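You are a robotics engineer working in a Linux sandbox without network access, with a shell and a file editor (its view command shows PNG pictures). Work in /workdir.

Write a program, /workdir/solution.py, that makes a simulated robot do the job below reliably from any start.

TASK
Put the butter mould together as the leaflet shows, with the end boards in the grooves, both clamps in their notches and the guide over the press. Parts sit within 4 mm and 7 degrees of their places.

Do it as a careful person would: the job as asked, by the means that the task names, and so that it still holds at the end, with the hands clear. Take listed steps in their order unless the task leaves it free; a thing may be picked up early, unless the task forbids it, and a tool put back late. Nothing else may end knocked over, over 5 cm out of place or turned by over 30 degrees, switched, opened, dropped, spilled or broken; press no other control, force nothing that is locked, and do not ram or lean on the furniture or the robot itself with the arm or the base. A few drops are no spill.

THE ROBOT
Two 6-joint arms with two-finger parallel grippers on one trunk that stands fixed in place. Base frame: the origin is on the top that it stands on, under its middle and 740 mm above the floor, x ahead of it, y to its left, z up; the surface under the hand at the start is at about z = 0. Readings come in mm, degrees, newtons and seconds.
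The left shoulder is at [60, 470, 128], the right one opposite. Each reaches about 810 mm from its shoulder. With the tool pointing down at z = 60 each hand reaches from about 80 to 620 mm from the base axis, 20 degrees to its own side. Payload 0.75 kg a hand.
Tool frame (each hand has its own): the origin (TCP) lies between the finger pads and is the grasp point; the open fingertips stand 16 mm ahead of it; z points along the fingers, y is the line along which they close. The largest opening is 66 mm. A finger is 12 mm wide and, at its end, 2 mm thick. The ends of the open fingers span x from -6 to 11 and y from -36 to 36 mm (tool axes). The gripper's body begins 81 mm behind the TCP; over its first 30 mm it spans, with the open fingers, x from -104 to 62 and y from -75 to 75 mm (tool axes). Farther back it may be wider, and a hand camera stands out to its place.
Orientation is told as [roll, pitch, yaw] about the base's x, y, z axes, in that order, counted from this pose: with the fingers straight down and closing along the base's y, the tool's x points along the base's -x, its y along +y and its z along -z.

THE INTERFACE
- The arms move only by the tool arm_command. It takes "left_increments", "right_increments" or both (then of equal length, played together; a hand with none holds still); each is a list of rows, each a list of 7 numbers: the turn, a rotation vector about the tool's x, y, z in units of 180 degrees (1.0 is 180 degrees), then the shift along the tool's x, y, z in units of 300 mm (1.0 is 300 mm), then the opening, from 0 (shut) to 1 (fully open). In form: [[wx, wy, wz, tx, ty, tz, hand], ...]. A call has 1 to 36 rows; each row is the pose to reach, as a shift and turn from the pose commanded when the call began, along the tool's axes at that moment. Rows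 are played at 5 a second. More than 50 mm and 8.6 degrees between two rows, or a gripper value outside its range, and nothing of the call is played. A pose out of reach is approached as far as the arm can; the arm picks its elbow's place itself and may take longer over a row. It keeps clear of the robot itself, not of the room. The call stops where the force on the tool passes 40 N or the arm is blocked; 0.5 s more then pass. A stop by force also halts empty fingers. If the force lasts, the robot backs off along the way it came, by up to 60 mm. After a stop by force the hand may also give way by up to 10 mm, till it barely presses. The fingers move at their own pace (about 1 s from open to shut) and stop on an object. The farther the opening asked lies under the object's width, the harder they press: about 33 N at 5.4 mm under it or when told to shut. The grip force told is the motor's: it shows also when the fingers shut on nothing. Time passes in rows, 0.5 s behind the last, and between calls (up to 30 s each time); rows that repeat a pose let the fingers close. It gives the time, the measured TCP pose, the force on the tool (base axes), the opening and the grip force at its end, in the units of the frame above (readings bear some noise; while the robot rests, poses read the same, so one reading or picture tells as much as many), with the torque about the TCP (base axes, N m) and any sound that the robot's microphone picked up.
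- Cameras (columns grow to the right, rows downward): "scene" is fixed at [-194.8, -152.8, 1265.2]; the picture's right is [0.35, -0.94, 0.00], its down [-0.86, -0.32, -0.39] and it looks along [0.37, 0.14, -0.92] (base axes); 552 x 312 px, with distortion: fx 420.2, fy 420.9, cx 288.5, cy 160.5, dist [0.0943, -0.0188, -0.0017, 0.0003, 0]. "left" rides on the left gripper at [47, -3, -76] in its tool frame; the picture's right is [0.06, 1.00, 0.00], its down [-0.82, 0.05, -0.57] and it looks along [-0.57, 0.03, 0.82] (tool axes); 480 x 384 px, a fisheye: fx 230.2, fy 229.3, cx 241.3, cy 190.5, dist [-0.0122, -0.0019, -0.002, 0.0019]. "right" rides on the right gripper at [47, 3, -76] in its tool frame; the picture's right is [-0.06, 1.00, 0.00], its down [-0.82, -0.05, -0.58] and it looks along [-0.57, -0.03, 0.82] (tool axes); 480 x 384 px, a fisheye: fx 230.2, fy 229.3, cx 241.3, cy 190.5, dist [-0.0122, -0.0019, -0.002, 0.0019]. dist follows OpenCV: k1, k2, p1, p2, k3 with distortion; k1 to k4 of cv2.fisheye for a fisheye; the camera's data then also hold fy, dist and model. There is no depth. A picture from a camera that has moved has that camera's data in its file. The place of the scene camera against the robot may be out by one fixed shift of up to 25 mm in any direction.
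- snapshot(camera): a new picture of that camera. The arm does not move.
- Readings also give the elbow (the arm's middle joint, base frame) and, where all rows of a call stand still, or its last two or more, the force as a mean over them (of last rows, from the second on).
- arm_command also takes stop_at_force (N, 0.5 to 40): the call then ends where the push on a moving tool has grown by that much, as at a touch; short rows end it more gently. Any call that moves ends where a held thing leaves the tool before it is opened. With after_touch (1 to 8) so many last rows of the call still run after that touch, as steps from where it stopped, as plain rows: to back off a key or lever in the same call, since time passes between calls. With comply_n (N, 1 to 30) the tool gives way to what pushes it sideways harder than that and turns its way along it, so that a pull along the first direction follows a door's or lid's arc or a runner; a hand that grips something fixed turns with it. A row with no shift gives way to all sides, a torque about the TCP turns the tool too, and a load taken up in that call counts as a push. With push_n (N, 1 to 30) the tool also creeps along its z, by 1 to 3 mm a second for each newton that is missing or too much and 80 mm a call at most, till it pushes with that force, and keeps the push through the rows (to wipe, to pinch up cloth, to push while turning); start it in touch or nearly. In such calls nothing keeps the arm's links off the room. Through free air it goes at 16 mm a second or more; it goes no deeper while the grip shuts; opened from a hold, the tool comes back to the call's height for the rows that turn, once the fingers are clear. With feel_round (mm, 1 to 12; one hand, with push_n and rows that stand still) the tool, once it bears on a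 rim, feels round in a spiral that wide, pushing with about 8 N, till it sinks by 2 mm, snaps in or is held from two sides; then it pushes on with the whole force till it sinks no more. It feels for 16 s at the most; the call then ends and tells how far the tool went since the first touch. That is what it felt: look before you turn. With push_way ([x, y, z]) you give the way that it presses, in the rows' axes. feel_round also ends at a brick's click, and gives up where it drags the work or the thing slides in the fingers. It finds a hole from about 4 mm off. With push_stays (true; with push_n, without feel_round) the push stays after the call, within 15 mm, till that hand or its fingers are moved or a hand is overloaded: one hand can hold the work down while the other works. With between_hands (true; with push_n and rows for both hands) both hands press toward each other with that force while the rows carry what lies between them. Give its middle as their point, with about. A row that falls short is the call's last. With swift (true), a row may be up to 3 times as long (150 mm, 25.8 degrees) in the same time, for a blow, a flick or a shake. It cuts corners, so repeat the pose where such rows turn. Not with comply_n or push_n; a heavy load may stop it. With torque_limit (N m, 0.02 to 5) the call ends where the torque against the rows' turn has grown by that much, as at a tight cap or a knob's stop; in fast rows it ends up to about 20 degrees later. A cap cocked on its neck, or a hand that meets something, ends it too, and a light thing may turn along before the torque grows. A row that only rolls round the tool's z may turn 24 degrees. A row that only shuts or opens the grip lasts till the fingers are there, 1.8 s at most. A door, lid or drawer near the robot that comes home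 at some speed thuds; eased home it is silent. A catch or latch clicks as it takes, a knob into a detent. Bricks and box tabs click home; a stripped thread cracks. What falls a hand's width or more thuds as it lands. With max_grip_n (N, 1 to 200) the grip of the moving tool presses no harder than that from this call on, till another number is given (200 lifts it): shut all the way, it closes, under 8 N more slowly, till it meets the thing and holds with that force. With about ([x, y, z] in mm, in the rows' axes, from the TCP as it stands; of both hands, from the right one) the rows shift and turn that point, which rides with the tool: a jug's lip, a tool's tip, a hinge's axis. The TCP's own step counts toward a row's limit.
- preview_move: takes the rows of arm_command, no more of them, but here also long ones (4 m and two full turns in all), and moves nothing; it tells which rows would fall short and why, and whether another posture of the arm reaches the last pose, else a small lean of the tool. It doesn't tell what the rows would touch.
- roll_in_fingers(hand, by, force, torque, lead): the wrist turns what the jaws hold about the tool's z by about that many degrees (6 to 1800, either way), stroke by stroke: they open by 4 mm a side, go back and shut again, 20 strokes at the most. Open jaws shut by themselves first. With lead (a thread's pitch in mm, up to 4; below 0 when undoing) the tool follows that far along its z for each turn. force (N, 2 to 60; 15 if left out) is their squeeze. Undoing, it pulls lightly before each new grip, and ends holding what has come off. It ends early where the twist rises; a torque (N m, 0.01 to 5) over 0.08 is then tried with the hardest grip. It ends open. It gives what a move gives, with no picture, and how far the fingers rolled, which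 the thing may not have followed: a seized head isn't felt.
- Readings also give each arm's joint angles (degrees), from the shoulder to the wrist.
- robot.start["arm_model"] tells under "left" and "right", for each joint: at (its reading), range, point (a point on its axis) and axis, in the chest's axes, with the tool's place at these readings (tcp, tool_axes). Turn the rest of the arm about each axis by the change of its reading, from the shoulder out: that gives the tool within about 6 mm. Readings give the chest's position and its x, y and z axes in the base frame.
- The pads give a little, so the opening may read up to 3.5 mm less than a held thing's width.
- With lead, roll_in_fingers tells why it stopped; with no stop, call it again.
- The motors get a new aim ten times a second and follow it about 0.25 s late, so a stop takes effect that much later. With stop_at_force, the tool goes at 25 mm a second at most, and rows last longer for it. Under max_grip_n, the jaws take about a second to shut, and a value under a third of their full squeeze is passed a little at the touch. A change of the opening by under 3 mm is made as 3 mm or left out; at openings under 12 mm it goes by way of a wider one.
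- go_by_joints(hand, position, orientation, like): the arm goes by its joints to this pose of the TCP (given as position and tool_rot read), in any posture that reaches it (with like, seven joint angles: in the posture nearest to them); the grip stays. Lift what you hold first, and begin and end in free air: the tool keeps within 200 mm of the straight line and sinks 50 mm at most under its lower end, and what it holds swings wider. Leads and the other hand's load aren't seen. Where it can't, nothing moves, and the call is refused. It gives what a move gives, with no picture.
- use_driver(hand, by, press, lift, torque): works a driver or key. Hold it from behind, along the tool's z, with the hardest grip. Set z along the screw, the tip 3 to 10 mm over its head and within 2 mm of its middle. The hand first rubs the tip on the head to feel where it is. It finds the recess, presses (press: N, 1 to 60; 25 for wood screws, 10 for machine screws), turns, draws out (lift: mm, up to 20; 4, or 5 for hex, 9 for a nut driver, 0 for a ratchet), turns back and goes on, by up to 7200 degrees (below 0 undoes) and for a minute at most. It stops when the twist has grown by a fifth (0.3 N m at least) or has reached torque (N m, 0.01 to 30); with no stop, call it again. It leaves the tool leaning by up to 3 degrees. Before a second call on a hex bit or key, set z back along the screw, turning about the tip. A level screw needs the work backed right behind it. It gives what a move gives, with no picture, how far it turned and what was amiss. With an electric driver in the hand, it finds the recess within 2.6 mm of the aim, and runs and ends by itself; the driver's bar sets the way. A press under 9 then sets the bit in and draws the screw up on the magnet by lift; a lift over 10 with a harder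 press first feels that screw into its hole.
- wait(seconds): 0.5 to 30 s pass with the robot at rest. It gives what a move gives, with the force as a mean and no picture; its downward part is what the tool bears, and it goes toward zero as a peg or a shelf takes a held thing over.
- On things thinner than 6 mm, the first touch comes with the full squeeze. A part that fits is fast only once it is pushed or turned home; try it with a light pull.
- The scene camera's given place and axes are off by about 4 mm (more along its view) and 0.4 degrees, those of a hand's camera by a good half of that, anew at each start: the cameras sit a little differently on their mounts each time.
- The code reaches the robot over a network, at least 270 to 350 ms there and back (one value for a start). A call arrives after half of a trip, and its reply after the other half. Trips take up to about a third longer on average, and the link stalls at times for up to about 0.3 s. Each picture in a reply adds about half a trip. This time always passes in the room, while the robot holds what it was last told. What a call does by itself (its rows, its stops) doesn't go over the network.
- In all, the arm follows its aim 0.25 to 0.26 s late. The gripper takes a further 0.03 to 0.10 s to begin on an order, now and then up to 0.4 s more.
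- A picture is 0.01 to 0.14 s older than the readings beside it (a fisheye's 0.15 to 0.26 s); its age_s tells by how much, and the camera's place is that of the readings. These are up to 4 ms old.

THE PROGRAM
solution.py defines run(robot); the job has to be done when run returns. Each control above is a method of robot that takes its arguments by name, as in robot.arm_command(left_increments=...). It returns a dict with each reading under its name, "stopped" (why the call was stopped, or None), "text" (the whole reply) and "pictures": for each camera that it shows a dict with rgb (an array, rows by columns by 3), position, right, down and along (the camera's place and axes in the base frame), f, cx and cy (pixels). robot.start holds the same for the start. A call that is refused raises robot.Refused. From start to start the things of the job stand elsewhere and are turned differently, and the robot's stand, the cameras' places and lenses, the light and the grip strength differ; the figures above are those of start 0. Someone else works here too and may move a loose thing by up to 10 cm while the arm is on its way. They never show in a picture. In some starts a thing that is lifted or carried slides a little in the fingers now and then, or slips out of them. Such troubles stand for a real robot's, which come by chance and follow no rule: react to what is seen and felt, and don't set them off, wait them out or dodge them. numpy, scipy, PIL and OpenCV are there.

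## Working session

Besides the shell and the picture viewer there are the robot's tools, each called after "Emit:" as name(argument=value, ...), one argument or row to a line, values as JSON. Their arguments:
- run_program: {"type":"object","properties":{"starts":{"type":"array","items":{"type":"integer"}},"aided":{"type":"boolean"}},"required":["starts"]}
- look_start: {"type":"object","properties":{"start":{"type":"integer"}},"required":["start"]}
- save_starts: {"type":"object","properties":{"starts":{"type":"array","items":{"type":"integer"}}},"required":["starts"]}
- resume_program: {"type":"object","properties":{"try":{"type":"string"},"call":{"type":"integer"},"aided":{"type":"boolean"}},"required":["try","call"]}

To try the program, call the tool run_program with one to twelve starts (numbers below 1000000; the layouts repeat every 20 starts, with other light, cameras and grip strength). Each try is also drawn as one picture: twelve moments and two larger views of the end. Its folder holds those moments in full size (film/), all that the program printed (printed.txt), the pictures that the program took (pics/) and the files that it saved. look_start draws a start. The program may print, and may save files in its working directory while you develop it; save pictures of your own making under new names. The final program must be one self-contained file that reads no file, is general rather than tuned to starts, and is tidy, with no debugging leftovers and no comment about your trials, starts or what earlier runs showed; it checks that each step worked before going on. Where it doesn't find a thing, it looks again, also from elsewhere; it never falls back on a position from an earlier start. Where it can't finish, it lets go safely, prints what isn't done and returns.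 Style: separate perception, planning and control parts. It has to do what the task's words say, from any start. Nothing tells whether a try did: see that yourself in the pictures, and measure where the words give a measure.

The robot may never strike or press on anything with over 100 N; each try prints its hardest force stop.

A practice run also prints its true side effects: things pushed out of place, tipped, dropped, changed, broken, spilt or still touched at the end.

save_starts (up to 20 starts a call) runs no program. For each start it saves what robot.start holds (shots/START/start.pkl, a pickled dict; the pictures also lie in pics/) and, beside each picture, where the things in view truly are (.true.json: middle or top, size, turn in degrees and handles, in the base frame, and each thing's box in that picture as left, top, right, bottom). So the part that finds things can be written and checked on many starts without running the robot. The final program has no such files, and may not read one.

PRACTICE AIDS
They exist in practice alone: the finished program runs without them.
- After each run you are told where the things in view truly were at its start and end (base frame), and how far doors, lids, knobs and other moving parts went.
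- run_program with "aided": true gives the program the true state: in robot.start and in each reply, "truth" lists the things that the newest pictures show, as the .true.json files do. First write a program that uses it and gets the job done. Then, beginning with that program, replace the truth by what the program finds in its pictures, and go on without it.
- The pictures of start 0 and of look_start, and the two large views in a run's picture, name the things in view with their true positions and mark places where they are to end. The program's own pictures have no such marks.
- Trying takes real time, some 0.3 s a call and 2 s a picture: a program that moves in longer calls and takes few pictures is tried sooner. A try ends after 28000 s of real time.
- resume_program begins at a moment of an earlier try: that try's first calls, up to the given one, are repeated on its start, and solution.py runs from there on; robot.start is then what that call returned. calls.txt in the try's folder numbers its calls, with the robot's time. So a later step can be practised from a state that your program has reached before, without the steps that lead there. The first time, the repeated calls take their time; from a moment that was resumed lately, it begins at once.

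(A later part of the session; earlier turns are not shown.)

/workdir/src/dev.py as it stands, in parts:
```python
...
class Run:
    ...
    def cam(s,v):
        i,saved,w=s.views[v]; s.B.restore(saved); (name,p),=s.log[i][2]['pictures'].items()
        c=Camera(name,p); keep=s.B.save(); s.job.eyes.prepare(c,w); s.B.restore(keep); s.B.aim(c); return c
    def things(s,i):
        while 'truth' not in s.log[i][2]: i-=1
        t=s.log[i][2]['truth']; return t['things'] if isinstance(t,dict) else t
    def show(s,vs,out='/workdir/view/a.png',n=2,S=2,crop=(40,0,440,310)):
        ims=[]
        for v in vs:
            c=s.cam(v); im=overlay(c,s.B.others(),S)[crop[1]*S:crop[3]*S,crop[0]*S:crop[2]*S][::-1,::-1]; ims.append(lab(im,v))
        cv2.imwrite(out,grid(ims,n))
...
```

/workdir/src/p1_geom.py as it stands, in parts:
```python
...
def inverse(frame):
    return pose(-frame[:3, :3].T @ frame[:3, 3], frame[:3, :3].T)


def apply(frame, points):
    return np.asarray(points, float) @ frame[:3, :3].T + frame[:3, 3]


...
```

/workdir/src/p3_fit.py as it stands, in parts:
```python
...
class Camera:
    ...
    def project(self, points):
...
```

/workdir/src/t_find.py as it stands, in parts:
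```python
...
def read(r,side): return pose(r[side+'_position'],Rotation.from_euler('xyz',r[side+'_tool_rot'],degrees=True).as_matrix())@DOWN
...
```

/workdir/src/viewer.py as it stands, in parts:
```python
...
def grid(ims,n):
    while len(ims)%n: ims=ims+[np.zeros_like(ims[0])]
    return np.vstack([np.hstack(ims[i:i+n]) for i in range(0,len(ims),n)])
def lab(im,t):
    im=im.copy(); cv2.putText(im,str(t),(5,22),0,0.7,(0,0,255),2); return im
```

View /workdir/view/a.png

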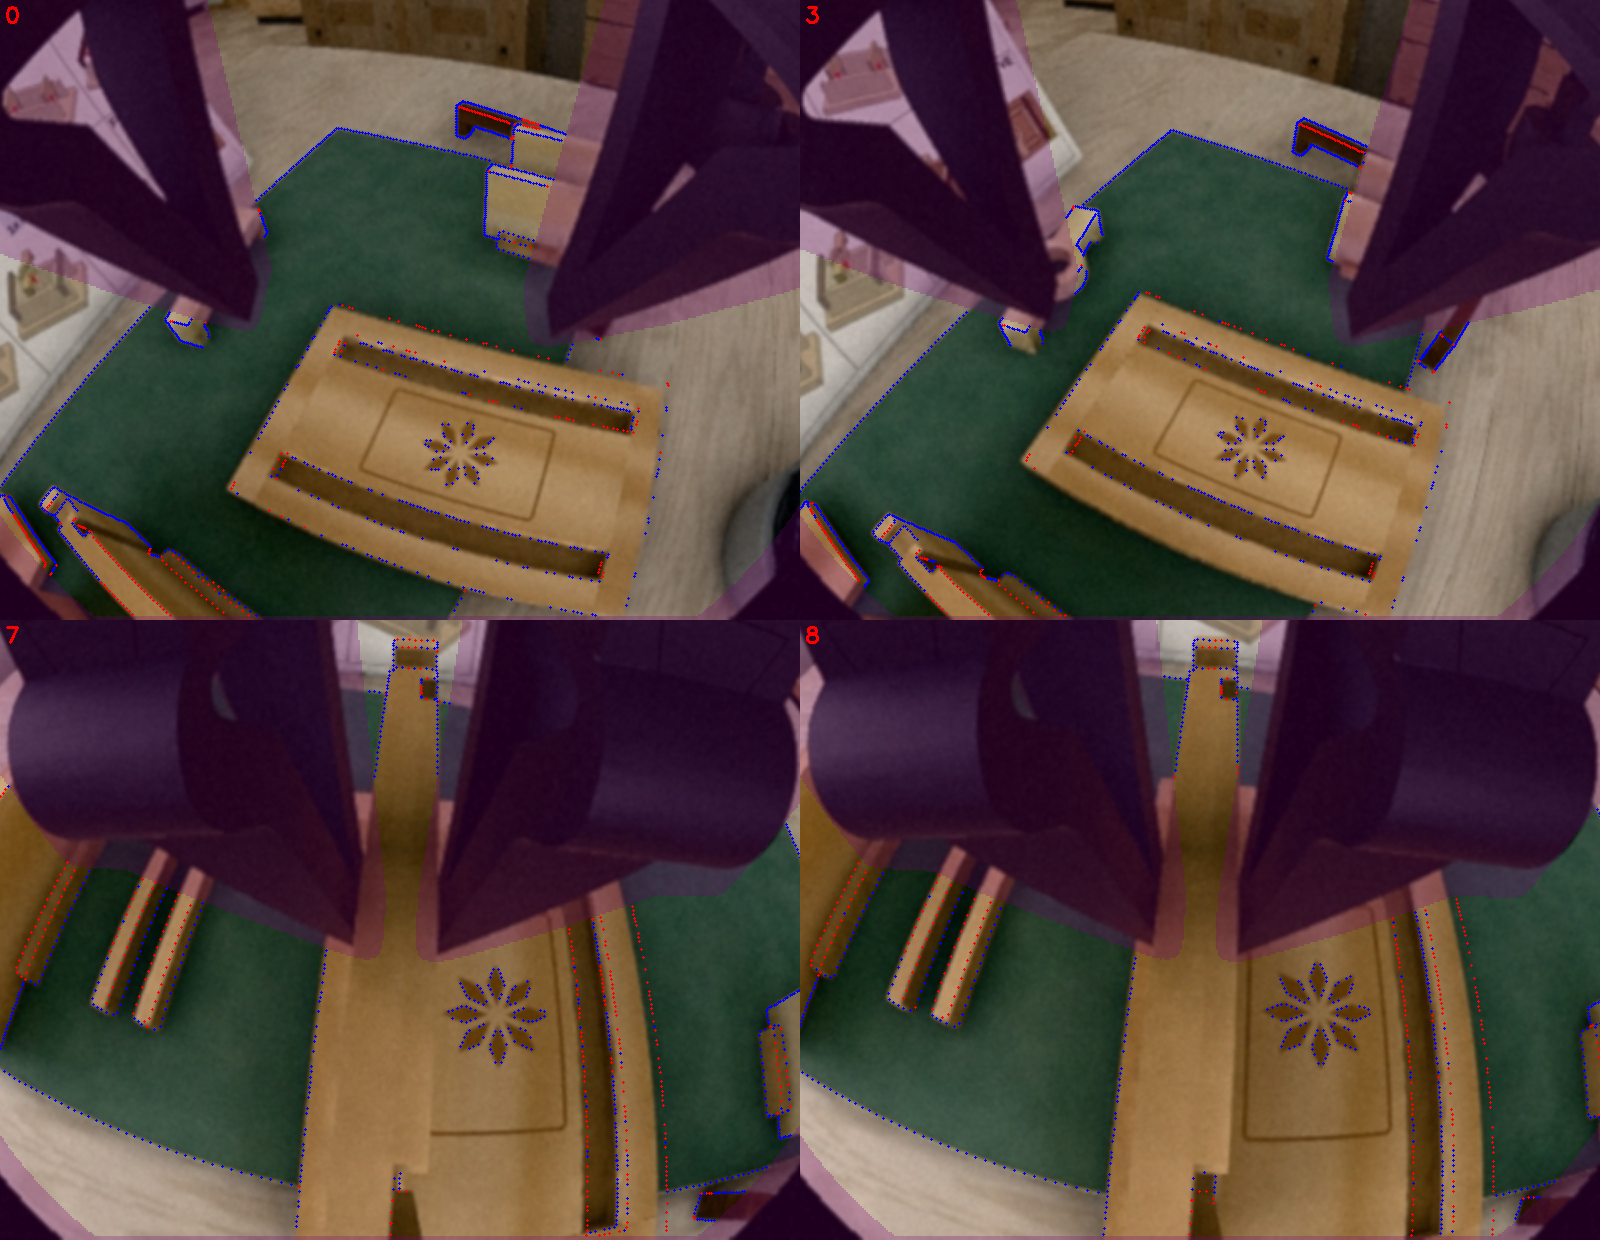

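```bash
cd /workdir && cat > src/t1.py <<'E'
exec(open('/workdir/src/dev.py').read())
r=Run('009_start4')
def rect(c,F,z,S=5,x=(-115,115),y=(-75,75)):
    X,Y=np.meshgrid(np.arange(x[0],x[1],1/S),np.arange(y[1],y[0],-1/S))
    P=apply(F,np.stack([X,Y,0*X+z],-1)); px=c.project(P).astype(np.float32)
    return cv2.remap(np.ascontiguousarray(c.raw[...,::-1]),px,None,cv2.INTER_CUBIC)
ims=[]
for v in [1,2,5,6]:
    c=r.cam(v); c.raw=list(r.log[r.views[v][0]][2]['pictures'].values())[0]['rgb']
    im=rect(c,r.B['base'].frame,24,4)
    im=np.clip(im*1.3,0,255).astype(np.uint8)
    for x in (-108,-90.8,90.8,108):
        for y in (-68,-50.2,-33.8,33.8,50.2,68): cv2.circle(im,(int((x+115)*4),int((75-y)*4)),1,(255,0,0),-1)
    print(v,apply(inverse(r.B['base'].frame),c.frame[:3,3]))
    ims.append(lab(im,v))
cv2.imwrite('view/a.png',grid(ims,2))
E
OMP_NUM_THREADS=1 python3 src/t1.py | cut -c1-220
```

```text
1 [ 43.13 -57.64 153.68]
2 [ 44.59 -56.3  130.69]
5 [ 44.2  -57.38 126.96]
6 [ 21.98 -82.71 269.33]
```

View /workdir/view/a.png

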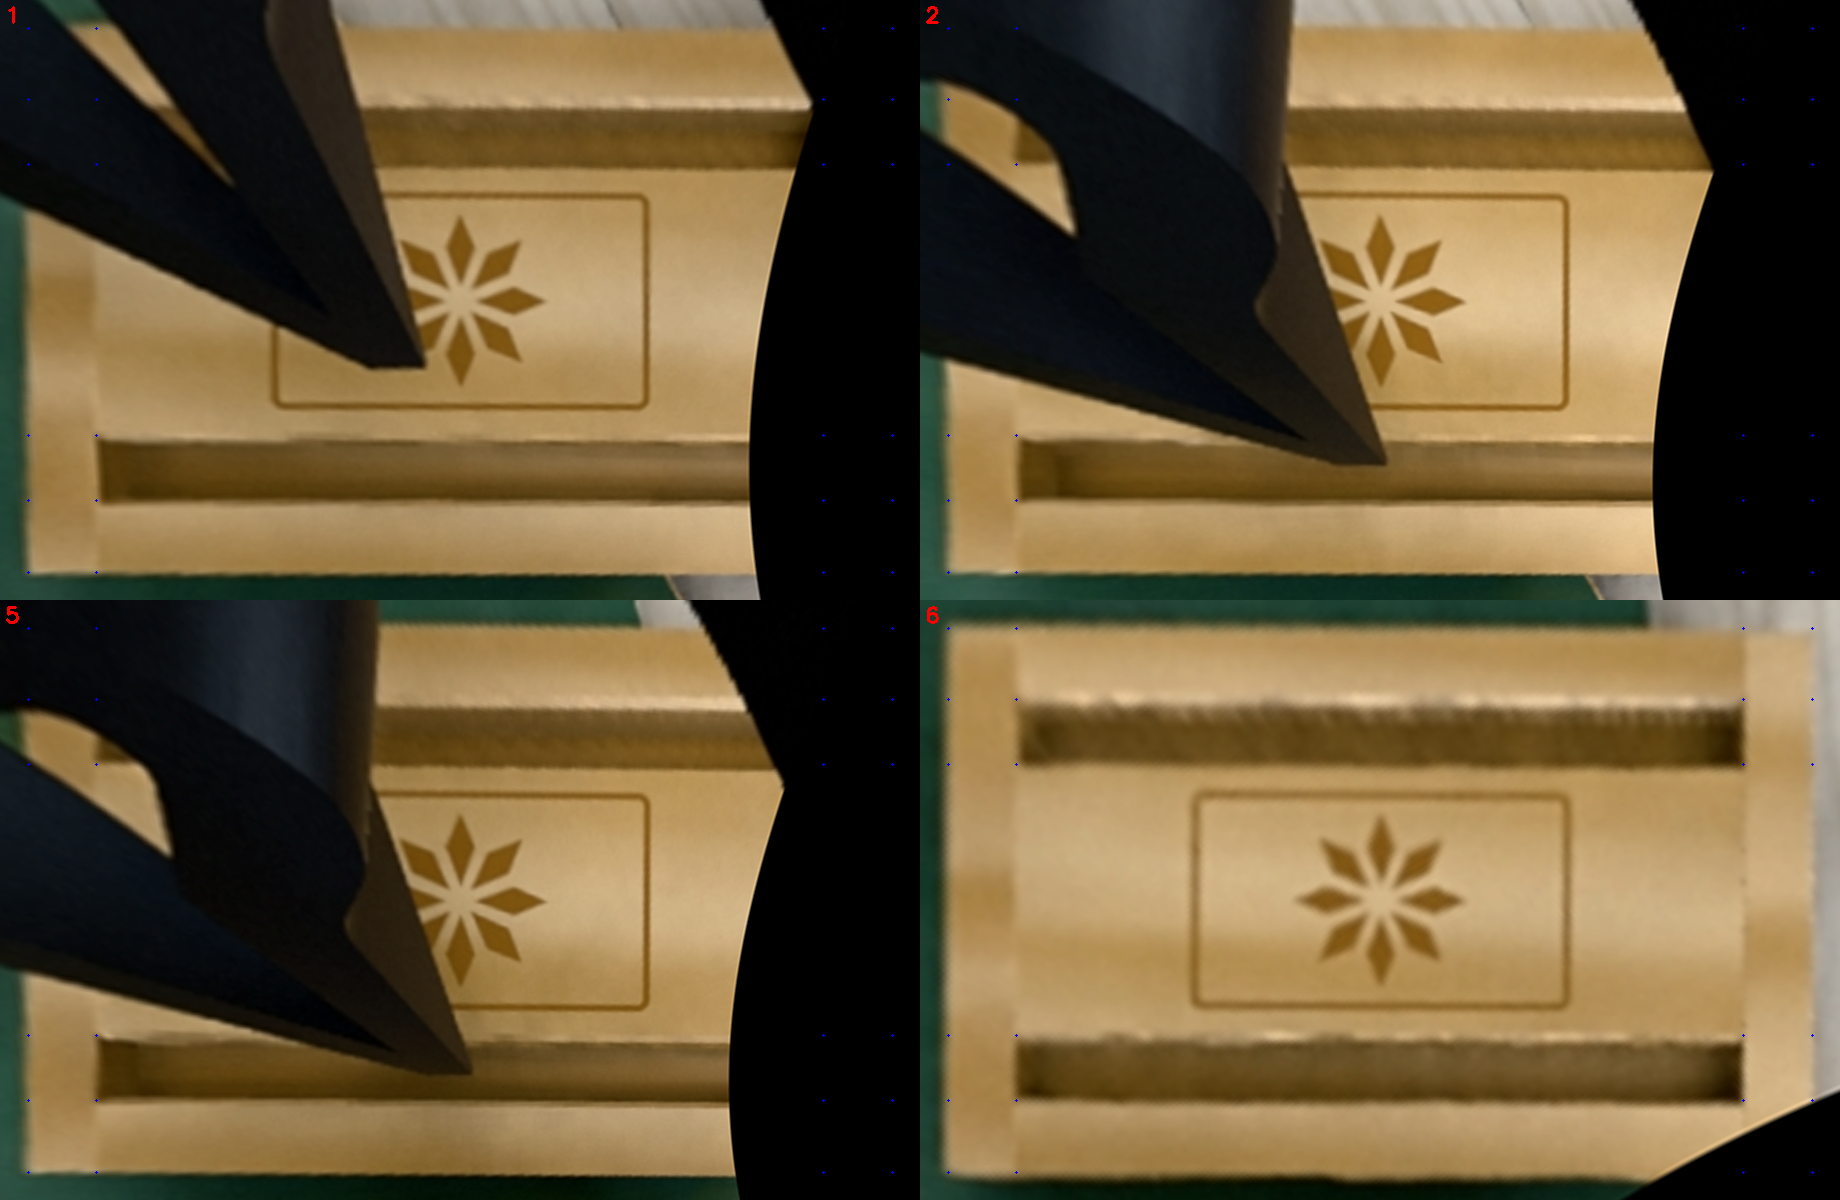

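```bash
cd /workdir && sed -n 1,135p runs/009_start1/printed.txt | cut -c1-190
```

```text
    #1 l n21 at[318.6 450.6 238.2] miss[-1.4  0.6  0.2][-0.8 -0.2 -0.1] F[ 7.4 -0.2  4.1] w66.0
    #2 r n14 at[ 319.2 -450.9  239. ] miss[-0.8 -0.9  1. ][ 0.6 -0.3 -0.1] F[6.8 1.  3.8] w66.0
    #4 l n19 at[249.2  44.4 208.3] miss[-2.4 -2.3 -5.3][ 1.  -0.6 -0.1] F[-4.3 10.1 -2.9] w66.0
  #5 v0 t19 look left d[-17.6  -3.    5.8] mat side1 end1 end2 clamp1 base clamp2 guide 
== slide_base []
    #6 l n10 at[180.1   1.6  86.9] miss[ 0.4 -1.2  1.2][-0.3 -0.3  0.1] F[-0.1 -2.5  3.5] w66.0
  #7 v1 t24 look left d[ 2.9  1.1 -3.3] MAT end1 end2 BASE clamp1 guide 
== find_again ['base']
    #8 l n25 at[319.1 450.4 239.5] miss[-0.9  0.4  1.5][-1.1 -0.3  0.2] F[ 8.  -1.4  4.2] w66.0
    #10 r n24 at[167.9 -23.   80.1] miss[-1.9  0.2 -5.7][-1.1 -1.   0.2] F[-0.4  0.2  3.1] w66.0
  #11 v2 t38 look right d[-12.4   6.   -0.1] mat side1 side2 guide base 
== take ['base']
    #12 r n4 at[174.5 -25.2  61.9] miss[ 2.  -0.6 -1.2][-0.1 -0.3 -0.3] F[0.2 1.  2.8] w29.9
  #13 v3 t41 look right d[ 1.4 -1.8  0.7] mat side1 base guide 
    #14 r n2 at[169.3 -24.9  60. ] miss[-1.1 -0.4 -1.2][-0.1  0.2  0.3] F[-1.5 -7.7 -0.4] w29.9
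    #15 r n3 at[169.7 -22.9  46.6] miss[-0.7  1.6  1.3][0.  0.2 0.2] F[0.3 0.6 3.3] w29.9
    #16 r n1 at[170.8 -23.8  44.6] miss[ 0.4  0.7 -0.8][-0.1 -0.2  0. ] F[0.2 0.9 2.8] w29.9
    #17 opening 0 -> 18.0 f32.1 at[171.  -24.   44.4]
    #18 r n3 at[170.8 -23.8  44.2] miss[-0.2 -1.4  0.9][-0.6  0.1 -0.1] F[ 0.3  0.9 11.6] w18.0
    #19 r n2 at[170.8 -23.7  44.2] miss[-0.1 -1.3  1. ][-0.5  0.1 -0.1] F[-0.3 -0.8 11.8] w18.0
    #21 opening 27 -> 27.1 f0.0 at[171.3 -22.7  44.2]
    #22 r n6 at[171.2 -22.2  83.9] miss[-0.1  0.5 -2.3][ 0.2 -0.1  0.2] F[ 0.5  1.7 -4.8] w27.1
    #23 r n9 at[242.  -57.4 218. ] miss[-1.1 -0.5  3.6][ 0.7 -0.2  0.2] F[ 4.9 10.7  2.4] w66.0
  #24 v4 t59 look right d[ 0.4 -2.7  0.8] mat side1 side2 clamp2 guide base press 
== fit_part ['side 1']
    #25 r n18 at[ 319.2 -448.7  240.2] miss[-0.8  1.3  2.2][ 1.5 -0.6 -0.5] F[ 6.  -0.6  1.2] w66.0
    #27 l n23 at[241.  171.7 134.9] miss[-0.6 -1.8 -0.3][ 0.5 -0.2 -0.3] F[ 0.3 -0.8  4.3] w66.0
  #28 v5 t75 look left d[-0.2 -2.1  1.6] mat side1 side2 base press 
== take ['side 1']
    #29 l n3 at[241.4 173.2 113.3] miss[-0.1  0.2  0.1][-0.1 -0.4 -0.3] F[ 0.8 -2.1  4.1] w53.9
  #30 v6 t78 look left d[-1.4  1.  -0.6] mat side1 side2 base press 
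    #31 l n1 at[242.4 174.1 109.6] miss[0.7 1.  0.4][0.  0.1 0.1] F[-2.   2.5  1.4] w53.9
    #32 l n6 at[240.3 172.2  78.1] miss[-1.4 -0.9 -1. ][-0.  -0.   0.3] F[ 1.  -1.7  3.9] w53.9
    #33 opening 0 -> 13.2 f33.1 at[240.4 172.3  76.4]
    #34 l n6 at[237.1 174.2 106.8] miss[-3.3  1.9 -1.6][ 0.2  0.4 -0.2] F[ 0.5 -0.7 -6.8] w13.2
  #35 v7 t87 look left d[-1.2  0.3 -0. ] mat side2 end1 base press side1 hold [ 2.2 -0.4 65. ] [ 0.  -0.8  0.2]
== put_in ['side 1']
    #37 l n41 at[188.3 -25.5 123.5] miss[ 2.2 -1.4 -3.7][ 0.3 -0.5  0.1] F[ 0.7 -3.7  3.2] w13.2
  #38 v8 t98 look left d[ 0.9 -0.5 -1.1] mat end1 end2 base guide side1 hold [ 2.5 -0.3 64.9] [ 0.  -0.8  0.2]
    #39 l n3 at[188.3 -24.7 112.7] miss[ 1.5 -0.4  0.3][ 0.1 -0.2  0.1] F[  3.7 -14.7  -0.4] w13.2
  #40 v9 t100 look left d[-1.3 -0.3 -0.3] mat end1 end2 base guide side1 hold [ 2.5 -0.4 64.8] [ 0.  -0.7  0.2]
    #41 l n2 at[187.7 -24.3 110. ] miss[0.8 0.2 0.8][ 0.  -0.3  0.1] F[  4.1 -14.7   0.1] w13.2
    #42 l n1 at[187.7 -24.4 109.7] miss[0.8 0.1 1.5][-0.1 -0.3  0.1] F[  3.4 -12.3  -1.1] w13.2
    #43 l n1 at[186.9 -24.5 109.9] miss[0.  0.  2.6][-0.1  0.   0.1] F[ 0.2 -3.4 -1.9] w13.2
    #44 l n10T at[188.4 -24.5  91.5] miss[1.4 0.1 1.3][-0.3  0.2  0.2] F[ 1.1 -3.3  4.9] w13.2
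    #45 l n1T at[188.1 -25.   90.9] miss[ 1.1 -0.4  2.7][-0.4  0.   0.1] F[ 3.2 -7.8 12.5] w13.2
  #46 v10 t109 look left d[-1.4 -0.1  0. ] mat end1 end2 base guide side1 hold [ 2.6 -0.4 64.7] [ 0.  -0.8  0.2]
depth [-49.4  -0.4  -0.4  50.6  -0.5   0.8]
    #48 opening 24 -> 24.2 f0.0 at[187.3 -24.7  91. ]
    #49 l n7 at[186.9 -23.1 127.8] miss[-0.4  1.6 -5.2][ 0.6  0.2 -0.1] F[-0.3 -0.8 -5.1] w24.2
    #50 l n2 at[186.5 -22.3 142. ] miss[-0.4  0.8 -0.8][0.1 0.  0. ] F[ 0.5 -1.3 -5.8] w66.0
  #51 v11 t117 look left d[-0.4 -0.5  0. ] mat side1 end1 end2 base clamp1 guide 
side 1: 0.4 mm and 0.1 degrees from its seat
== fit_part ['side 2']
    #52 l n26 at[239.  247.  139.6] miss[ 0.7 -1.4  4.7][-1.3 -0.2  0.1] F[ 1.3 -0.8  4.4] w66.0
  #53 v12 t124 look left d[-0.9  1.   0.4] mat side1 side2 base press 
== take ['side 2']
    #54 l n4 at[238.7 246.1 114. ] miss[-0.  -2.   0.8][-0.1  0.   0.1] F[ 0.9 -0.7  4.4] w53.9
  #55 v13 t127 look left d[-1.3  0.4  0. ] mat side2 base press 
    #56 l n1 at[238.7 247.5 109.1] miss[-0.1 -0.6 -0.4][-0.2  0.1  0.1] F[ 1.2 -1.8  3.8] w53.9
    #57 l n5 at[239.3 247.8  80.3] miss[ 0.5 -0.3  0.7][-0.1  0.  -0. ] F[ 1.5 -0.5  4.2] w53.9
    #58 opening 0 -> 13.2 f32.9 at[238.7 248.2  78.6]
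    #59 l n6 at[235.9 249.7 109.4] miss[-2.8  1.5 -1.2][ 0.2  0.2 -0.2] F[-0.2 -1.6 -7.2] w13.2
  #60 v14 t136 look left d[-1.2  0.7  0.3] mat side1 base press side2 hold [ 1.7  0.4 66.3] [  0.1  -7.  179.7]
== put_in ['side 2']
    #62 l n44 at[272.1 -15.5 124.5] miss[ 0.8 -1.6 -2.4][ 0.4 -0.3 -0.5] F[ 1.3 -1.9  3.2] w13.2
  #63 v15 t148 look left d[ 0.3  0.8 -1.9] mat side1 end2 base clamp1 guide side2 hold [ 1.   0.1 66. ] [  0.1  -6.8 179.7]
    #64 l n3 at[272.8 -14.8 113.3] miss[ 0.5 -0.3  0.6][0.1 0.2 0.1] F[ 2.  -3.6  4. ] w13.2
  #65 v16 t150 look left d[-0.7  0.  -0.2] mat side1 base clamp1 guide side2 hold [ 0.9 -0.2 66.2] [  0.1  -6.9 179.7]
    #66 l n2 at[272.9 -15.2 109.9] miss[ 0.3 -0.7  0. ][0.1 0.2 0.2] F[ 0.3 -2.   3.6] w13.2
    #67 l n10T at[272.  -19.2  98.3] miss[-0.6 -4.6  7.4][-1.4 -0.3  0.1] F[  3.1 -10.3   7.8] w13.2
    #68 l n12T at[271.7 -19.2  97.9] miss[-0.9 -4.5  7.1][-1.7 -0.6  0.1] F[ 3.1 -8.9  9. ] w13.2
    #69 l n12T at[271.9 -18.7  97.8] miss[-0.7 -4.1  6.9][-1.3 -0.4  0. ] F[  4.6 -11.5  12.3] w13.2
    #70 l n12T at[271.8 -18.6  97.6] miss[-0.8 -3.9  6.7][-1.4 -0.5  0.2] F[ 2.3 -5.3 11.5] w13.2
    #71 l n12T at[272.  -17.3  97.6] miss[-0.6 -2.7  6.7][-1.2 -0.4  0.1] F[  3.7 -10.7  13.4] w13.2
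    #72 l n5 at[273.1 -10.4 109.6] miss[ 0.6  4.  -9.3][1.  0.4 0.5] F[-3.6  8.2 -5.6] w13.2
    #73 l n2 at[270.9 -14.3 111.8] miss[-1.6  0.2 -1.1][ 0.4  0.  -0.3] F[-4.   8.4 -3.6] w13.2
  #74 v17 t173 look left d[-1.  -0.3 -0. ] mat side1 end2 base clamp1 guide side2 hold [-4.6  0.5 72.1] [  1.7  -5.9 179.9]
    #75 l n4 at[271.3 -14.1 114.4] miss[ 0.4  0.6 -1.4][-0.  0.  0.] F[-3.2  8.4 -4.7] w13.2
    #76 l n9T at[270.4 -17.5 104.5] miss[-0.4 -2.5  7.6][-1.  -0.4  0.4] F[ 2.3 -4.3  5.2] w13.2
    #77 l n12T at[270.3 -17.2 101.7] miss[-0.5 -2.2  4.9][-0.7 -0.3  0.1] F[ 2.9 -5.4  3.7] w13.2
    #78 l n12T at[270.5 -18.  101.9] miss[-0.3 -3.   5.1][-0.6 -0.2  0.1] F[ 1.6 -2.   2.4] w13.2
    #79 l n12T at[270.5 -18.  101.9] miss[-0.3 -3.   5.1][-0.6 -0.2  0.1] F[ 0.9 -2.7  3.2] w13.2
    #80 l n12T at[270.6 -18.4 101.7] miss[-0.2 -3.4  4.8][-0.5 -0.2  0.1] F[ 3.  -7.9  7.5] w13.2
    #81 l n5 at[271.3 -13.8 127.7] miss[0.3 0.9 2.8][-0.2 -0.2  0.1] F[ 0.2 -1.3 -7.3] w13.2
    #82 l n3 at[272.2 -16.  123.9] miss[ 1.3 -1.2  5. ][-0.5 -0.2  0. ] F[-0.2  1.   0.7] w13.2
  #83 v18 t196 look left d[-1.  -0.3  0.1] mat side1 base clamp1 guide side2 hold [-5.   0.5 72.4] [   1.8   -3.9 -179.9]
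    #84 l n4 at[271.7 -15.1 116.6] miss[-0.1  0.2  0.8][-0.1  0.1  0.1] F[-7.2 13.5 -4.7] w13.2
    #85 l n10T at[271.5 -18.8 103.7] miss[ 0.  -3.4  6.9][-0.7 -0.1  0.1] F[ 1.3 -1.3  7.1] w13.2
    #86 l n12T at[271.5 -18.  101.5] miss[ 0.  -2.6  4.7][-0.7 -0.2  0.1] F[ 2.4 -8.2  8.9] w13.2
    #87 l n12T at[271.7 -18.5 101.4] miss[ 0.2 -3.1  4.7][-0.5 -0.   0.2] F[ 1.9 -4.2  7.9] w13.2
    #88 l n12T at[271.4 -18.2 101.4] miss[-0.1 -2.8  4.6][-0.6 -0.1  0.1] F[ 5.4 -9.4 11.5] w13.2
    #89 l n12T at[271.3 -18.8 101.2] miss[-0.2 -3.4  4.5][-0.5 -0.   0.1] F[ 1.9 -4.7  8.6] w13.2
    #90 l n5 at[272.5 -15.6 120.4] miss[ 0.6 -0.4 -4.4][0.2 0.1 0.1] F[ 0.9 -1.7 -6.3] w13.2
    #91 l n1 at[273.1 -17.  121. ] miss[ 1.3 -1.8  2.2][-0.4 -0.1  0.1] F[  7.9 -17.7   1.1] w13.2
  #92 v19 t219 look left d[-1.1 -0.1  0.5] mat side1 base clamp1 guide side2 hold [-5.4  0.5 72. ] [   1.8   -2.2 -179.9]
    #93 l n4 at[272.2 -13.8 118.4] miss[-0.2  1.5  3. ][-0.2 -0.1  0. ] F[-6.4 13.9 -4.7] w13.2
    #94 l n2 at[272.9 -14.1 115.4] miss[0.5 1.2 1. ][ 0.2  0.  -0.3] F[-6.1 15.4 -5.5] w13.2
    #95 l n1 at[271.8 -16.3 114.6] miss[-0.6 -1.   1.3][-0.2 -0.5  0.2] F[ 1.5 -4.   2.6] w13.2
    #96 l n1 at[271.3 -15.8 112. ] miss[-1.  -0.5 -0.3][ 0.1 -0.1 -0.3] F[-4.3 10.7 -2.3] w13.2
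    #97 l n1 at[272.1 -15.8 111.8] miss[-0.2 -0.5 -0.5][ 0.1 -0.1 -0.3] F[-5.   9.7 -2.5] w13.2
    #98 l n8T at[272.5 -15.6 100.8] miss[ 0.6 -0.1  4.5][-0.   0.2  0.4] F[ 1.  -3.6 11.1] w13.2
    #99 l n12T at[272.3 -15.7 100.7] miss[ 0.4 -0.2  4.4][0.1 0.1 0.3] F[ 2.2 -3.3  9. ] w13.2
    #100 l n12T at[272.3 -15.7 100.5] miss[ 0.4 -0.2  4.2][-0.   0.1  0.2] F[ 1.2 -3.6 11.4] w13.2
    #101 l n12T at[272.4 -16.6 100.6] miss[ 0.5 -1.1  4.3][-0.1  0.  -0.1] F[ 2.6 -6.3 10.2] w13.2
    #102 l n12T at[272.1 -16.7  96. ] miss[ 0.2 -1.2 -0.3][0.1 0.2 0.1] F[ 4.2 -9.   4.9] w13.2
    #103 l n1T at[272.  -16.7  96. ] miss[ 0.1 -1.2  1.7][0.1 0.1 0.1] F[ 2.7 -4.5  5.9] w13.2
  #104 v20 t245 look left d[-0.4 -0.2  0.2] mat side1 base clamp1 guide side2 hold [-5.5  0.4 72. ] [   1.9   -2.4 -179.8]
depth [-50.    1.7  -1.6  50.    2.3  -1.1]
    #106 opening 24 -> 24.2 f0.1 at[271.4 -16.3  97.8]
    #107 l n6 at[270.5 -15.7 137.1] miss[-0.9  0.6 -2.6][0.2 0.3 0.1] F[-0.7  1.1 -4.7] w24.2
    #108 l n2 at[270.1 -15.3 152.3] miss[-0.4  0.4  0.2][0. 0. 0.] F[-0.9  2.5 -4.5] w66.0
  #109 v21 t253 look left d[-0.4  0.   0.2] mat side1 side2 end1 end2 base clamp1 clamp2 guide 
side 2: 0.8 mm and 0.4 degrees from its seat
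== fit_part ['end 1']
    #110 l n25 at[320.2 449.8 244.5] miss[ 0.2 -0.2  6.5][-1.1 -1.3 -0.1] F[ 6.9 -1.4  4.4] w66.0
    #111 r n19 at[ 220.8 -163.1  123.7] miss[-0.6  1.2 -2.8][-1.  -0.6  0.6] F[-0.7  0.4  3.9] w66.0
  #112 v22 t265 look right d[-1.3 -0.6 -0.2] mat side1 end1 end2 base clamp1 clamp2 guide 
== take ['end 1']
    #113 r n3 at[ 223.2 -164.3  104.5] miss[1.7 0.1 0.2][-0.1  0.  -0. ] F[-0.4  1.   3.2] w49.9
  #114 v23 t268 look right d[-0.4  0.2 -0.2] mat side1 end1 end2 base clamp1 clamp2 guide 
    #115 r n6 at[ 222.4 -164.8   72.6] miss[ 0.9 -0.4  0.2][ 0.1 -0.1 -0.1] F[0.3 0.9 3.2] w49.9
    #116 opening 0 -> 8.8 f33.0 at[ 221.4 -164.8   71.3]
    #117 r n6 at[ 220.1 -166.1  102.8] miss[-1.3 -1.3 -0.5][ 0.  -0.   0.1] F[ 0.9  0.3 -6.2] w8.8
  #118 v24 t276 look right d[-0.1  0.1  0. ] mat side1 side2 end2 base clamp1 clamp2 end1 hold [ 0.4  1.3 59.8] [ 0.   0.1 -0.1]
== put_in ['end 1']
    #119 r n18 at[234.7 -70.9 184.4] miss[-1.8  1.5 -1.7][-0.2 -0.   0.1] F[0.7 1.3 2.9] w8.8
  #120 v25 t281 look right d[ 1.1 -0.4 -0.3] mat side1 SIDE2 end2 base clamp1 press guide end1 hold [ 0.1  0.7 59.4] [ 0.   0.1 -0.1]
    #121 r n4 at[235.1 -73.  172.4] miss[-1.   0.3  1.2][-0.   0.2  0.1] F[ 4.1 10.6  2.1] w8.8
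  #122 v26 t284 look right d[-0.1 -0.1  0.2] mat side1 SIDE2 end2 base clamp1 press guide end1 hold [-0.   0.7 59.4] [ 0.   0.2 -0.1]
    #123 r n2 at[236.5 -73.3 168.9] miss[0.7 0.1 1. ][ 0.2  0.1 -0.1] F[3.4 9.7 0.4] w8.8
    #124 r n11T at[236.  -73.9 147.5] miss[ 0.4 -0.5 -1. ][-0.3 -0.2 -0. ] F[ 0.1 -0.2  3.4] w8.8
    #125 r n15T at[233.9 -72.9 100.7] miss[-0.9  0.6  9.7][ 0.3 -0.5  0.1] F[-2.2 -5.5 21.1] w8.8
    #126 r n4T at[235.  -72.7 100.2] miss[ 0.2  0.8 14.2][ 0.9 -0.5  0.1] F[-3.9 -6.7 25. ] w8.8
    #127 r n6T at[235.5 -72.5  98.6] miss[ 0.8  1.1 18.6][ 1.4 -0.7 -0. ] F[-3.5 -9.5 26.4] w8.8
```

```bash
cd /workdir && cat > src/t1.py <<'E'
exec(open('/workdir/src/dev.py').read())
r=Run('009_start1')
for v in [14,16,17,18,19,20,21,25,26,27,28,29]:
    i=r.views[v][0]
    print(v,i,[(t['name'].split()[-1],t['centre'],t['yaw'],t['tilt']) for t in r.things(i) if t['name'].split()[-1] in('base','side','board') and t['centre'][2]>20 and abs(t['centre'][1])<150 or t['centre'][2]>60])
r.show([16,17,20,21,26,27],S=2,n=3,crop=(90,0,400,310))
E
OMP_NUM_THREADS=1 python3 src/t1.py | cut -c1-330; sed -n 135,160p runs/009_start1/printed.txt | cut -c1-190;  sed -n 95,135p runs/009_start4/printed.txt | cut -c1-190
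```

```text
14 60 [('base', [235.0, -21.0, 23.0], -86.0, 0), ('side', [192.0, -24.0, 63.0], -86.0, 0), ('side', [241.0, 247.0, 79.0], 3.0, 0)]
16 65 [('base', [235.0, -21.0, 23.0], -86.0, 0), ('side', [192.0, -24.0, 63.0], -86.0, 0), ('side', [277.0, -14.0, 78.0], 94.0, 5), ('leaflet', [631.0, -93.0, 133.0], -91.0, 0)]
17 74 [('base', [233.0, -16.0, 23.0], -85.0, 0), ('side', [191.0, -20.0, 63.0], -85.0, 0), ('side', [275.0, -12.0, 77.0], 93.0, 1), ('leaflet', [631.0, -93.0, 133.0], -91.0, 0)]
18 83 [('base', [233.0, -16.0, 23.0], -85.0, 0), ('side', [191.0, -20.0, 63.0], -85.0, 0), ('side', [277.0, -15.0, 90.0], 95.0, 3), ('leaflet', [631.0, -93.0, 133.0], -91.0, 0)]
19 92 [('base', [233.0, -16.0, 23.0], -85.0, 0), ('side', [191.0, -20.0, 63.0], -85.0, 0), ('side', [277.0, -15.0, 88.0], 95.0, 3), ('leaflet', [631.0, -93.0, 133.0], -91.0, 0)]
20 104 [('base', [234.0, -17.0, 23.0], -86.0, 0), ('side', [192.0, -20.0, 63.0], -86.0, 0), ('side', [276.0, -13.0, 63.0], 95.0, 0), ('leaflet', [631.0, -93.0, 133.0], -91.0, 0)]
21 109 [('base', [234.0, -17.0, 23.0], -86.0, 0), ('side', [192.0, -20.0, 63.0], -86.0, 0), ('side', [276.0, -14.0, 63.0], 95.0, 0), ('leaflet', [631.0, -93.0, 133.0], -91.0, 0)]
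25 120 [('base', [234.0, -17.0, 23.0], -86.0, 0), ('side', [192.0, -20.0, 63.0], -86.0, 0), ('board', [239.0, -75.0, 150.0], -85.0, 3), ('side', [276.0, -14.0, 63.0], 95.0, 0), ('leaflet', [631.0, -93.0, 133.0], -91.0, 0)]
26 122 [('base', [234.0, -17.0, 23.0], -86.0, 0), ('side', [192.0, -20.0, 63.0], -86.0, 0), ('board', [238.0, -76.0, 139.0], -85.0, 3), ('side', [276.0, -14.0, 63.0], 95.0, 0), ('leaflet', [631.0, -93.0, 133.0], -91.0, 0)]
27 130 [('base', [234.0, -17.0, 23.0], -86.0, 0), ('side', [192.0, -20.0, 63.0], -85.0, 0), ('board', [240.0, -76.0, 144.0], -86.0, 0), ('side', [276.0, -13.0, 63.0], 95.0, 0), ('leaflet', [631.0, -93.0, 133.0], -91.0, 0)]
28 136 [('base', [234.0, -17.0, 23.0], -86.0, 0), ('side', [193.0, -19.0, 63.0], -85.0, 0), ('board', [240.0, -75.0, 67.0], -86.0, 0), ('side', [277.0, -13.0, 63.0], 95.0, 1), ('leaflet', [631.0, -93.0, 133.0], -91.0, 0)]
29 141 [('base', [234.0, -16.0, 23.0], -86.0, 0), ('side', [193.0, -19.0, 63.0], -85.0, 0), ('board', [240.0, -75.0, 68.0], -85.0, 0), ('side', [277.0, -13.0, 63.0], 95.0, 0), ('leaflet', [631.0, -93.0, 133.0], -91.0, 0)]
    #127 r n6T at[235.5 -72.5  98.6] miss[ 0.8  1.1 18.6][ 1.4 -0.7 -0. ] F[-3.5 -9.5 26.4] w8.8
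    #128 r n16 at[235.8 -74.8 176.7] miss[-0.1 -1.4 -0.3][-0.2  0.   0.1] F[ 1.   0.5 -4.8] w8.8
    #129 r n2 at[236.7 -72.7 175.5] miss[0.9 0.7 4.5][ 0.6 -0.3 -0.2] F[2.6 6.8 1.5] w8.8
  #130 v27 t304 look right d[-0.   0.2 -0.1] mat side1 SIDE2 end2 base clamp1 press guide end1 hold [ 0.5  0.4 61.3] [ 0.2  0.5 -0.1]
    #131 r n2 at[236.4 -73.5 171.3] miss[-0.1  0.2  1.7][ 0.3 -0.1  0. ] F[3.9 7.4 2. ] w8.8
    #132 r n11T at[236.8 -73.4 146.3] miss[ 0.5  0.4 -3.8][-0.2  0.2 -0.1] F[0.  0.2 2.9] w8.8
    #133 r n14T at[235.1 -72.8  98.2] miss[-0.6  1.   5.6][ 0.3 -0.1  0. ] F[-1.  -2.2 19.4] w8.8
    #134 r n3T at[235.5 -72.6  98. ] miss[-0.1  1.2 10.4][ 0.7 -0.3  0.1] F[-1.2 -1.8 24. ] w8.8
    #135 r n5T at[236.3 -72.3  96.8] miss[ 0.7  1.5 15.2][ 1.1 -0.5  0.2] F[-5.5 -8.8 26.7] w8.8
  #136 v28 t317 look right d[-0.1  0.1 -0.4] mat side1 side2 end2 base clamp1 guide end1 hold [ 0.6  0.3 61.5] [0.2 0.5 0. ]
depth [ 49.9  -1.9  -0.4 -50.1  -2.4   0.7]
    #138 opening 20 -> 19.8 f0.1 at[236.5 -72.7  96.1]
    #139 r n7 at[236.3 -73.5 133.6] miss[-0.1 -0.8 -4.5][-0.5  0.1  0.1] F[ 0.5  1.8 -4.3] w19.8
    #140 r n2 at[236.3 -73.2 148.1] miss[-0.1  0.3 -0.5][ 0.  0. -0.] F[ 1.3  2.1 -5.5] w65.6
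  #141 v29 t325 look right d[ 0.1 -0.2  0.4] mat side1 side2 end1 end2 base clamp1 clamp2 guide 
end 1: 0.8 mm and 0.3 degrees from its seat
== fit_part ['end 2']
    #142 r n12 at[ 229.6 -227.2  128.8] miss[0.1 1.5 2.3][0.4 0.1 0. ] F[-0.7  0.   3.3] w65.6
  #143 v30 t330 look right d[-0.7 -0.   0.6] mat SIDE1 end1 end2 base clamp1 clamp2 
== take ['end 2']
    #144 r n4 at[ 229.3 -228.3  103.8] miss[-0.6  0.8 -0.5][ 0.1 -0.1 -0.1] F[-0.2  1.6  3.9] w49.5
  #145 v31 t332 look right d[-0.  -0.2  0.3] mat SIDE1 end1 end2 base clamp1 clamp2 
    #146 r n6 at[ 230.4 -229.6   74. ] miss[ 0.5 -0.4  0.9][-0.1 -0.2 -0.1] F[0.6 0.  3.5] w49.5
    #147 opening 0 -> 8.8 f33.6 at[ 230.6 -229.9   72.2]
    #148 r n6 at[ 231.7 -231.4  104. ] miss[ 1.1 -1.5 -0.1][ 0.1 -0.1 -0.1] F[ 0.6  1.5 -5.4] w8.8
  #149 v32 t340 look right d[ 0.1 -0.1  0.6] mat SIDE1 side2 end1 base clamp2 end2 hold [ 4.3  0.7 60.7] [-0.1 12.4  0. ]
  #86 v21 t176 look right d[-22.9   7.7   2.1] mat SIDE2 end1 end2 base clamp1 CLAMP2 guide 
== take ['end 1']
    #87 r n5 at[ 229.2 -152.3  103.6] miss[ 1.   0.4 -0.6][ 0.1 -0.2 -0.1] F[0.3 0.8 3.8] w49.9
  #88 v22 t180 look right d[ 2.1 -2.2 -1.5] mat end1 end2 base clamp1 clamp2 
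    #89 r n1 at[ 228.9 -152.1   99.6] miss[-0.7  0.6 -0.6][0.2 0.  0.2] F[-0.5  0.1  3. ] w49.9
    #90 r n5 at[ 229.4 -152.5   71.6] miss[-0.2  0.2 -0.9][-0.3  0.   0.3] F[-0.5  1.3  2.4] w49.9
    #91 opening 0 -> 9.0 f32.4 at[ 229.2 -151.8   71.4]
    #92 r n6 at[ 228.1 -153.   102. ] miss[-1.1 -1.1 -1.3][-0.   0.1  0.4] F[ 0.   1.1 -5.6] w9.0
  #93 v23 t188 look right d[ 0.4  0.1 -0.4] mat SIDE1 SIDE2 end2 base clamp1 clamp2 press end1 hold [-1.1  2.8 59.6] [-0.9 -5.7 -0.1]
== put_in ['end 1']
    #94 r n35 at[187.3  57.6 178. ] miss[-0.   0.9 -4.4][-0.5 -0.2 -0. ] F[ 3.8 14.   1.5] w8.7
  #95 v24 t197 look right d[ 6.  -0.5 -1.7] mat SIDE1 side2 base PRESS guide end1 hold [ 2.5  3.  59.8] [-0.7 -5.8 -0.1]
    #96 r n3 at[189.2  60.1 171.4] miss[1.1 0.3 2.2][-0.1  0.  -0.1] F[ 6.  18.5  4.3] w8.7
  #97 v25 t200 look right d[ 0.7 -0.4 -0.7] mat SIDE1 side2 base press guide end1 hold [ 2.3  3.1 60. ] [-0.6 -5.8 -0. ]
    #98 r n2 at[189.2  59.2 164.4] miss[ 1.  -0.2 -2.2][-0.3 -0.1 -0.2] F[ 6.5 20.9  4.7] w8.7
    #99 r n1 at[189.   59.2 164.7] miss[ 0.9 -0.2 -0.9][-0.3 -0.1 -0.3] F[ 4.4 14.3  0.7] w8.7
    #100 r n1 at[187.4  59.8 163.7] miss[-0.8  0.4 -0.9][-0.   0.2  0.1] F[ 6.1 21.6  3.8] w8.7
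    #101 r n1 at[188.7  59.7 163.2] miss[ 0.5  0.3 -0.3][-0.  -0.3  0.1] F[ 5.  21.6  4.5] w8.7
    #102 r n1 at[188.7  59.6 163.4] miss[ 0.5  0.2 -0.1][-0.  -0.3  0.1] F[ 5.1 18.8  2.8] w8.7
    #103 r n1 at[187.2  58.9 163.9] miss[-1.  -0.4  0.4][0.4 0.  0.1] F[ 6.3 20.9  4.5] w8.7
    #104 r n1 at[186.9  58.5 164.3] miss[-1.3 -0.9  0.7][-0.1  0.1  0.1] F[ -3.9 -14.7  -4.5] w8.7
    #105 r n9T at[188.2  60.6 150.3] miss[-0.3  1.2  3.2][0.2 0.2 0. ] F[-0.1  1.6  2.8] w8.7
    #106 r n16T at[188.8  59.8  93.3] miss[-0.6  0.6  3.8][ 0.2  0.1 -0. ] F[-0.1  3.5  8. ] w8.7
  #107 v26 t217 look right d[ 0.9 -0.8 -0.3] mat SIDE1 side2 base guide end1 hold [ 2.3  3.1 60. ] [-0.4 -5.7 -0. ]
depth [ 50.2   0.7  -0.3 -49.8   0.4   0.5]
    #109 opening 20 -> 19.8 f0.0 at[188.5  59.8  93.4]
    #110 r n7 at[189.2  58.2 134.1] miss[ 0.8 -1.7 -1.4][-0.4  0.2 -0.3] F[ 0.1  1.5 -4.9] w19.8
    #111 r n2 at[188.9  58.5 150.8] miss[-0.3  0.3  1.7][ 0.3 -0.1  0. ] F[-0.2 -0.3 -4. ] w65.7
  #112 v27 t226 look right d[ 0.9 -1.   0.3] mat SIDE1 side2 end1 base guide 
end 1: 1.8 mm and 0.9 degrees from its seat
== fit_part ['end 2']
    #113 r n26 at[ 227.7 -215.9  128.6] miss[-0.   1.7  3. ][ 0.8  0.  -0.5] F[0.3 1.3 3.9] w65.7
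  #114 v28 t233 look right d[-0.7 -0.8 -0.4] mat end2 base clamp1 clamp2 SIDE2 
== take ['end 2']
    #115 r n4 at[ 230.9 -217.4  104.8] miss[1.3 0.2 1. ][ 0.4 -0.1 -0.3] F[-0.3  0.9  4.6] w49.6
  #116 v29 t236 look right d[ 0.4  0.3 -0.6] mat end2 base CLAMP1 clamp2 
    #117 r n6 at[ 229.3 -217.2   73.3] miss[-0.6  0.3  0.5][0.2 0.1 0.1] F[-0.5  1.8  3.9] w49.6
    #118 opening 0 -> 9.0 f33.1 at[ 229.4 -217.2   72.6]
    #119 r n6 at[ 227.4 -218.6  104.1] miss[-2.  -1.4 -0.5][-0.4 -0.2  0.5] F[ 0.4  0.1 -6.5] w9.0
  #120 v30 t244 look right d[0.3 0.3 0. ] mat side1 side2 base clamp1 CLAMP2 press end2 hold [-5.6  2.5 60.6] [ -0.6 -18.1  -0. ]
== put_in ['end 2']
```

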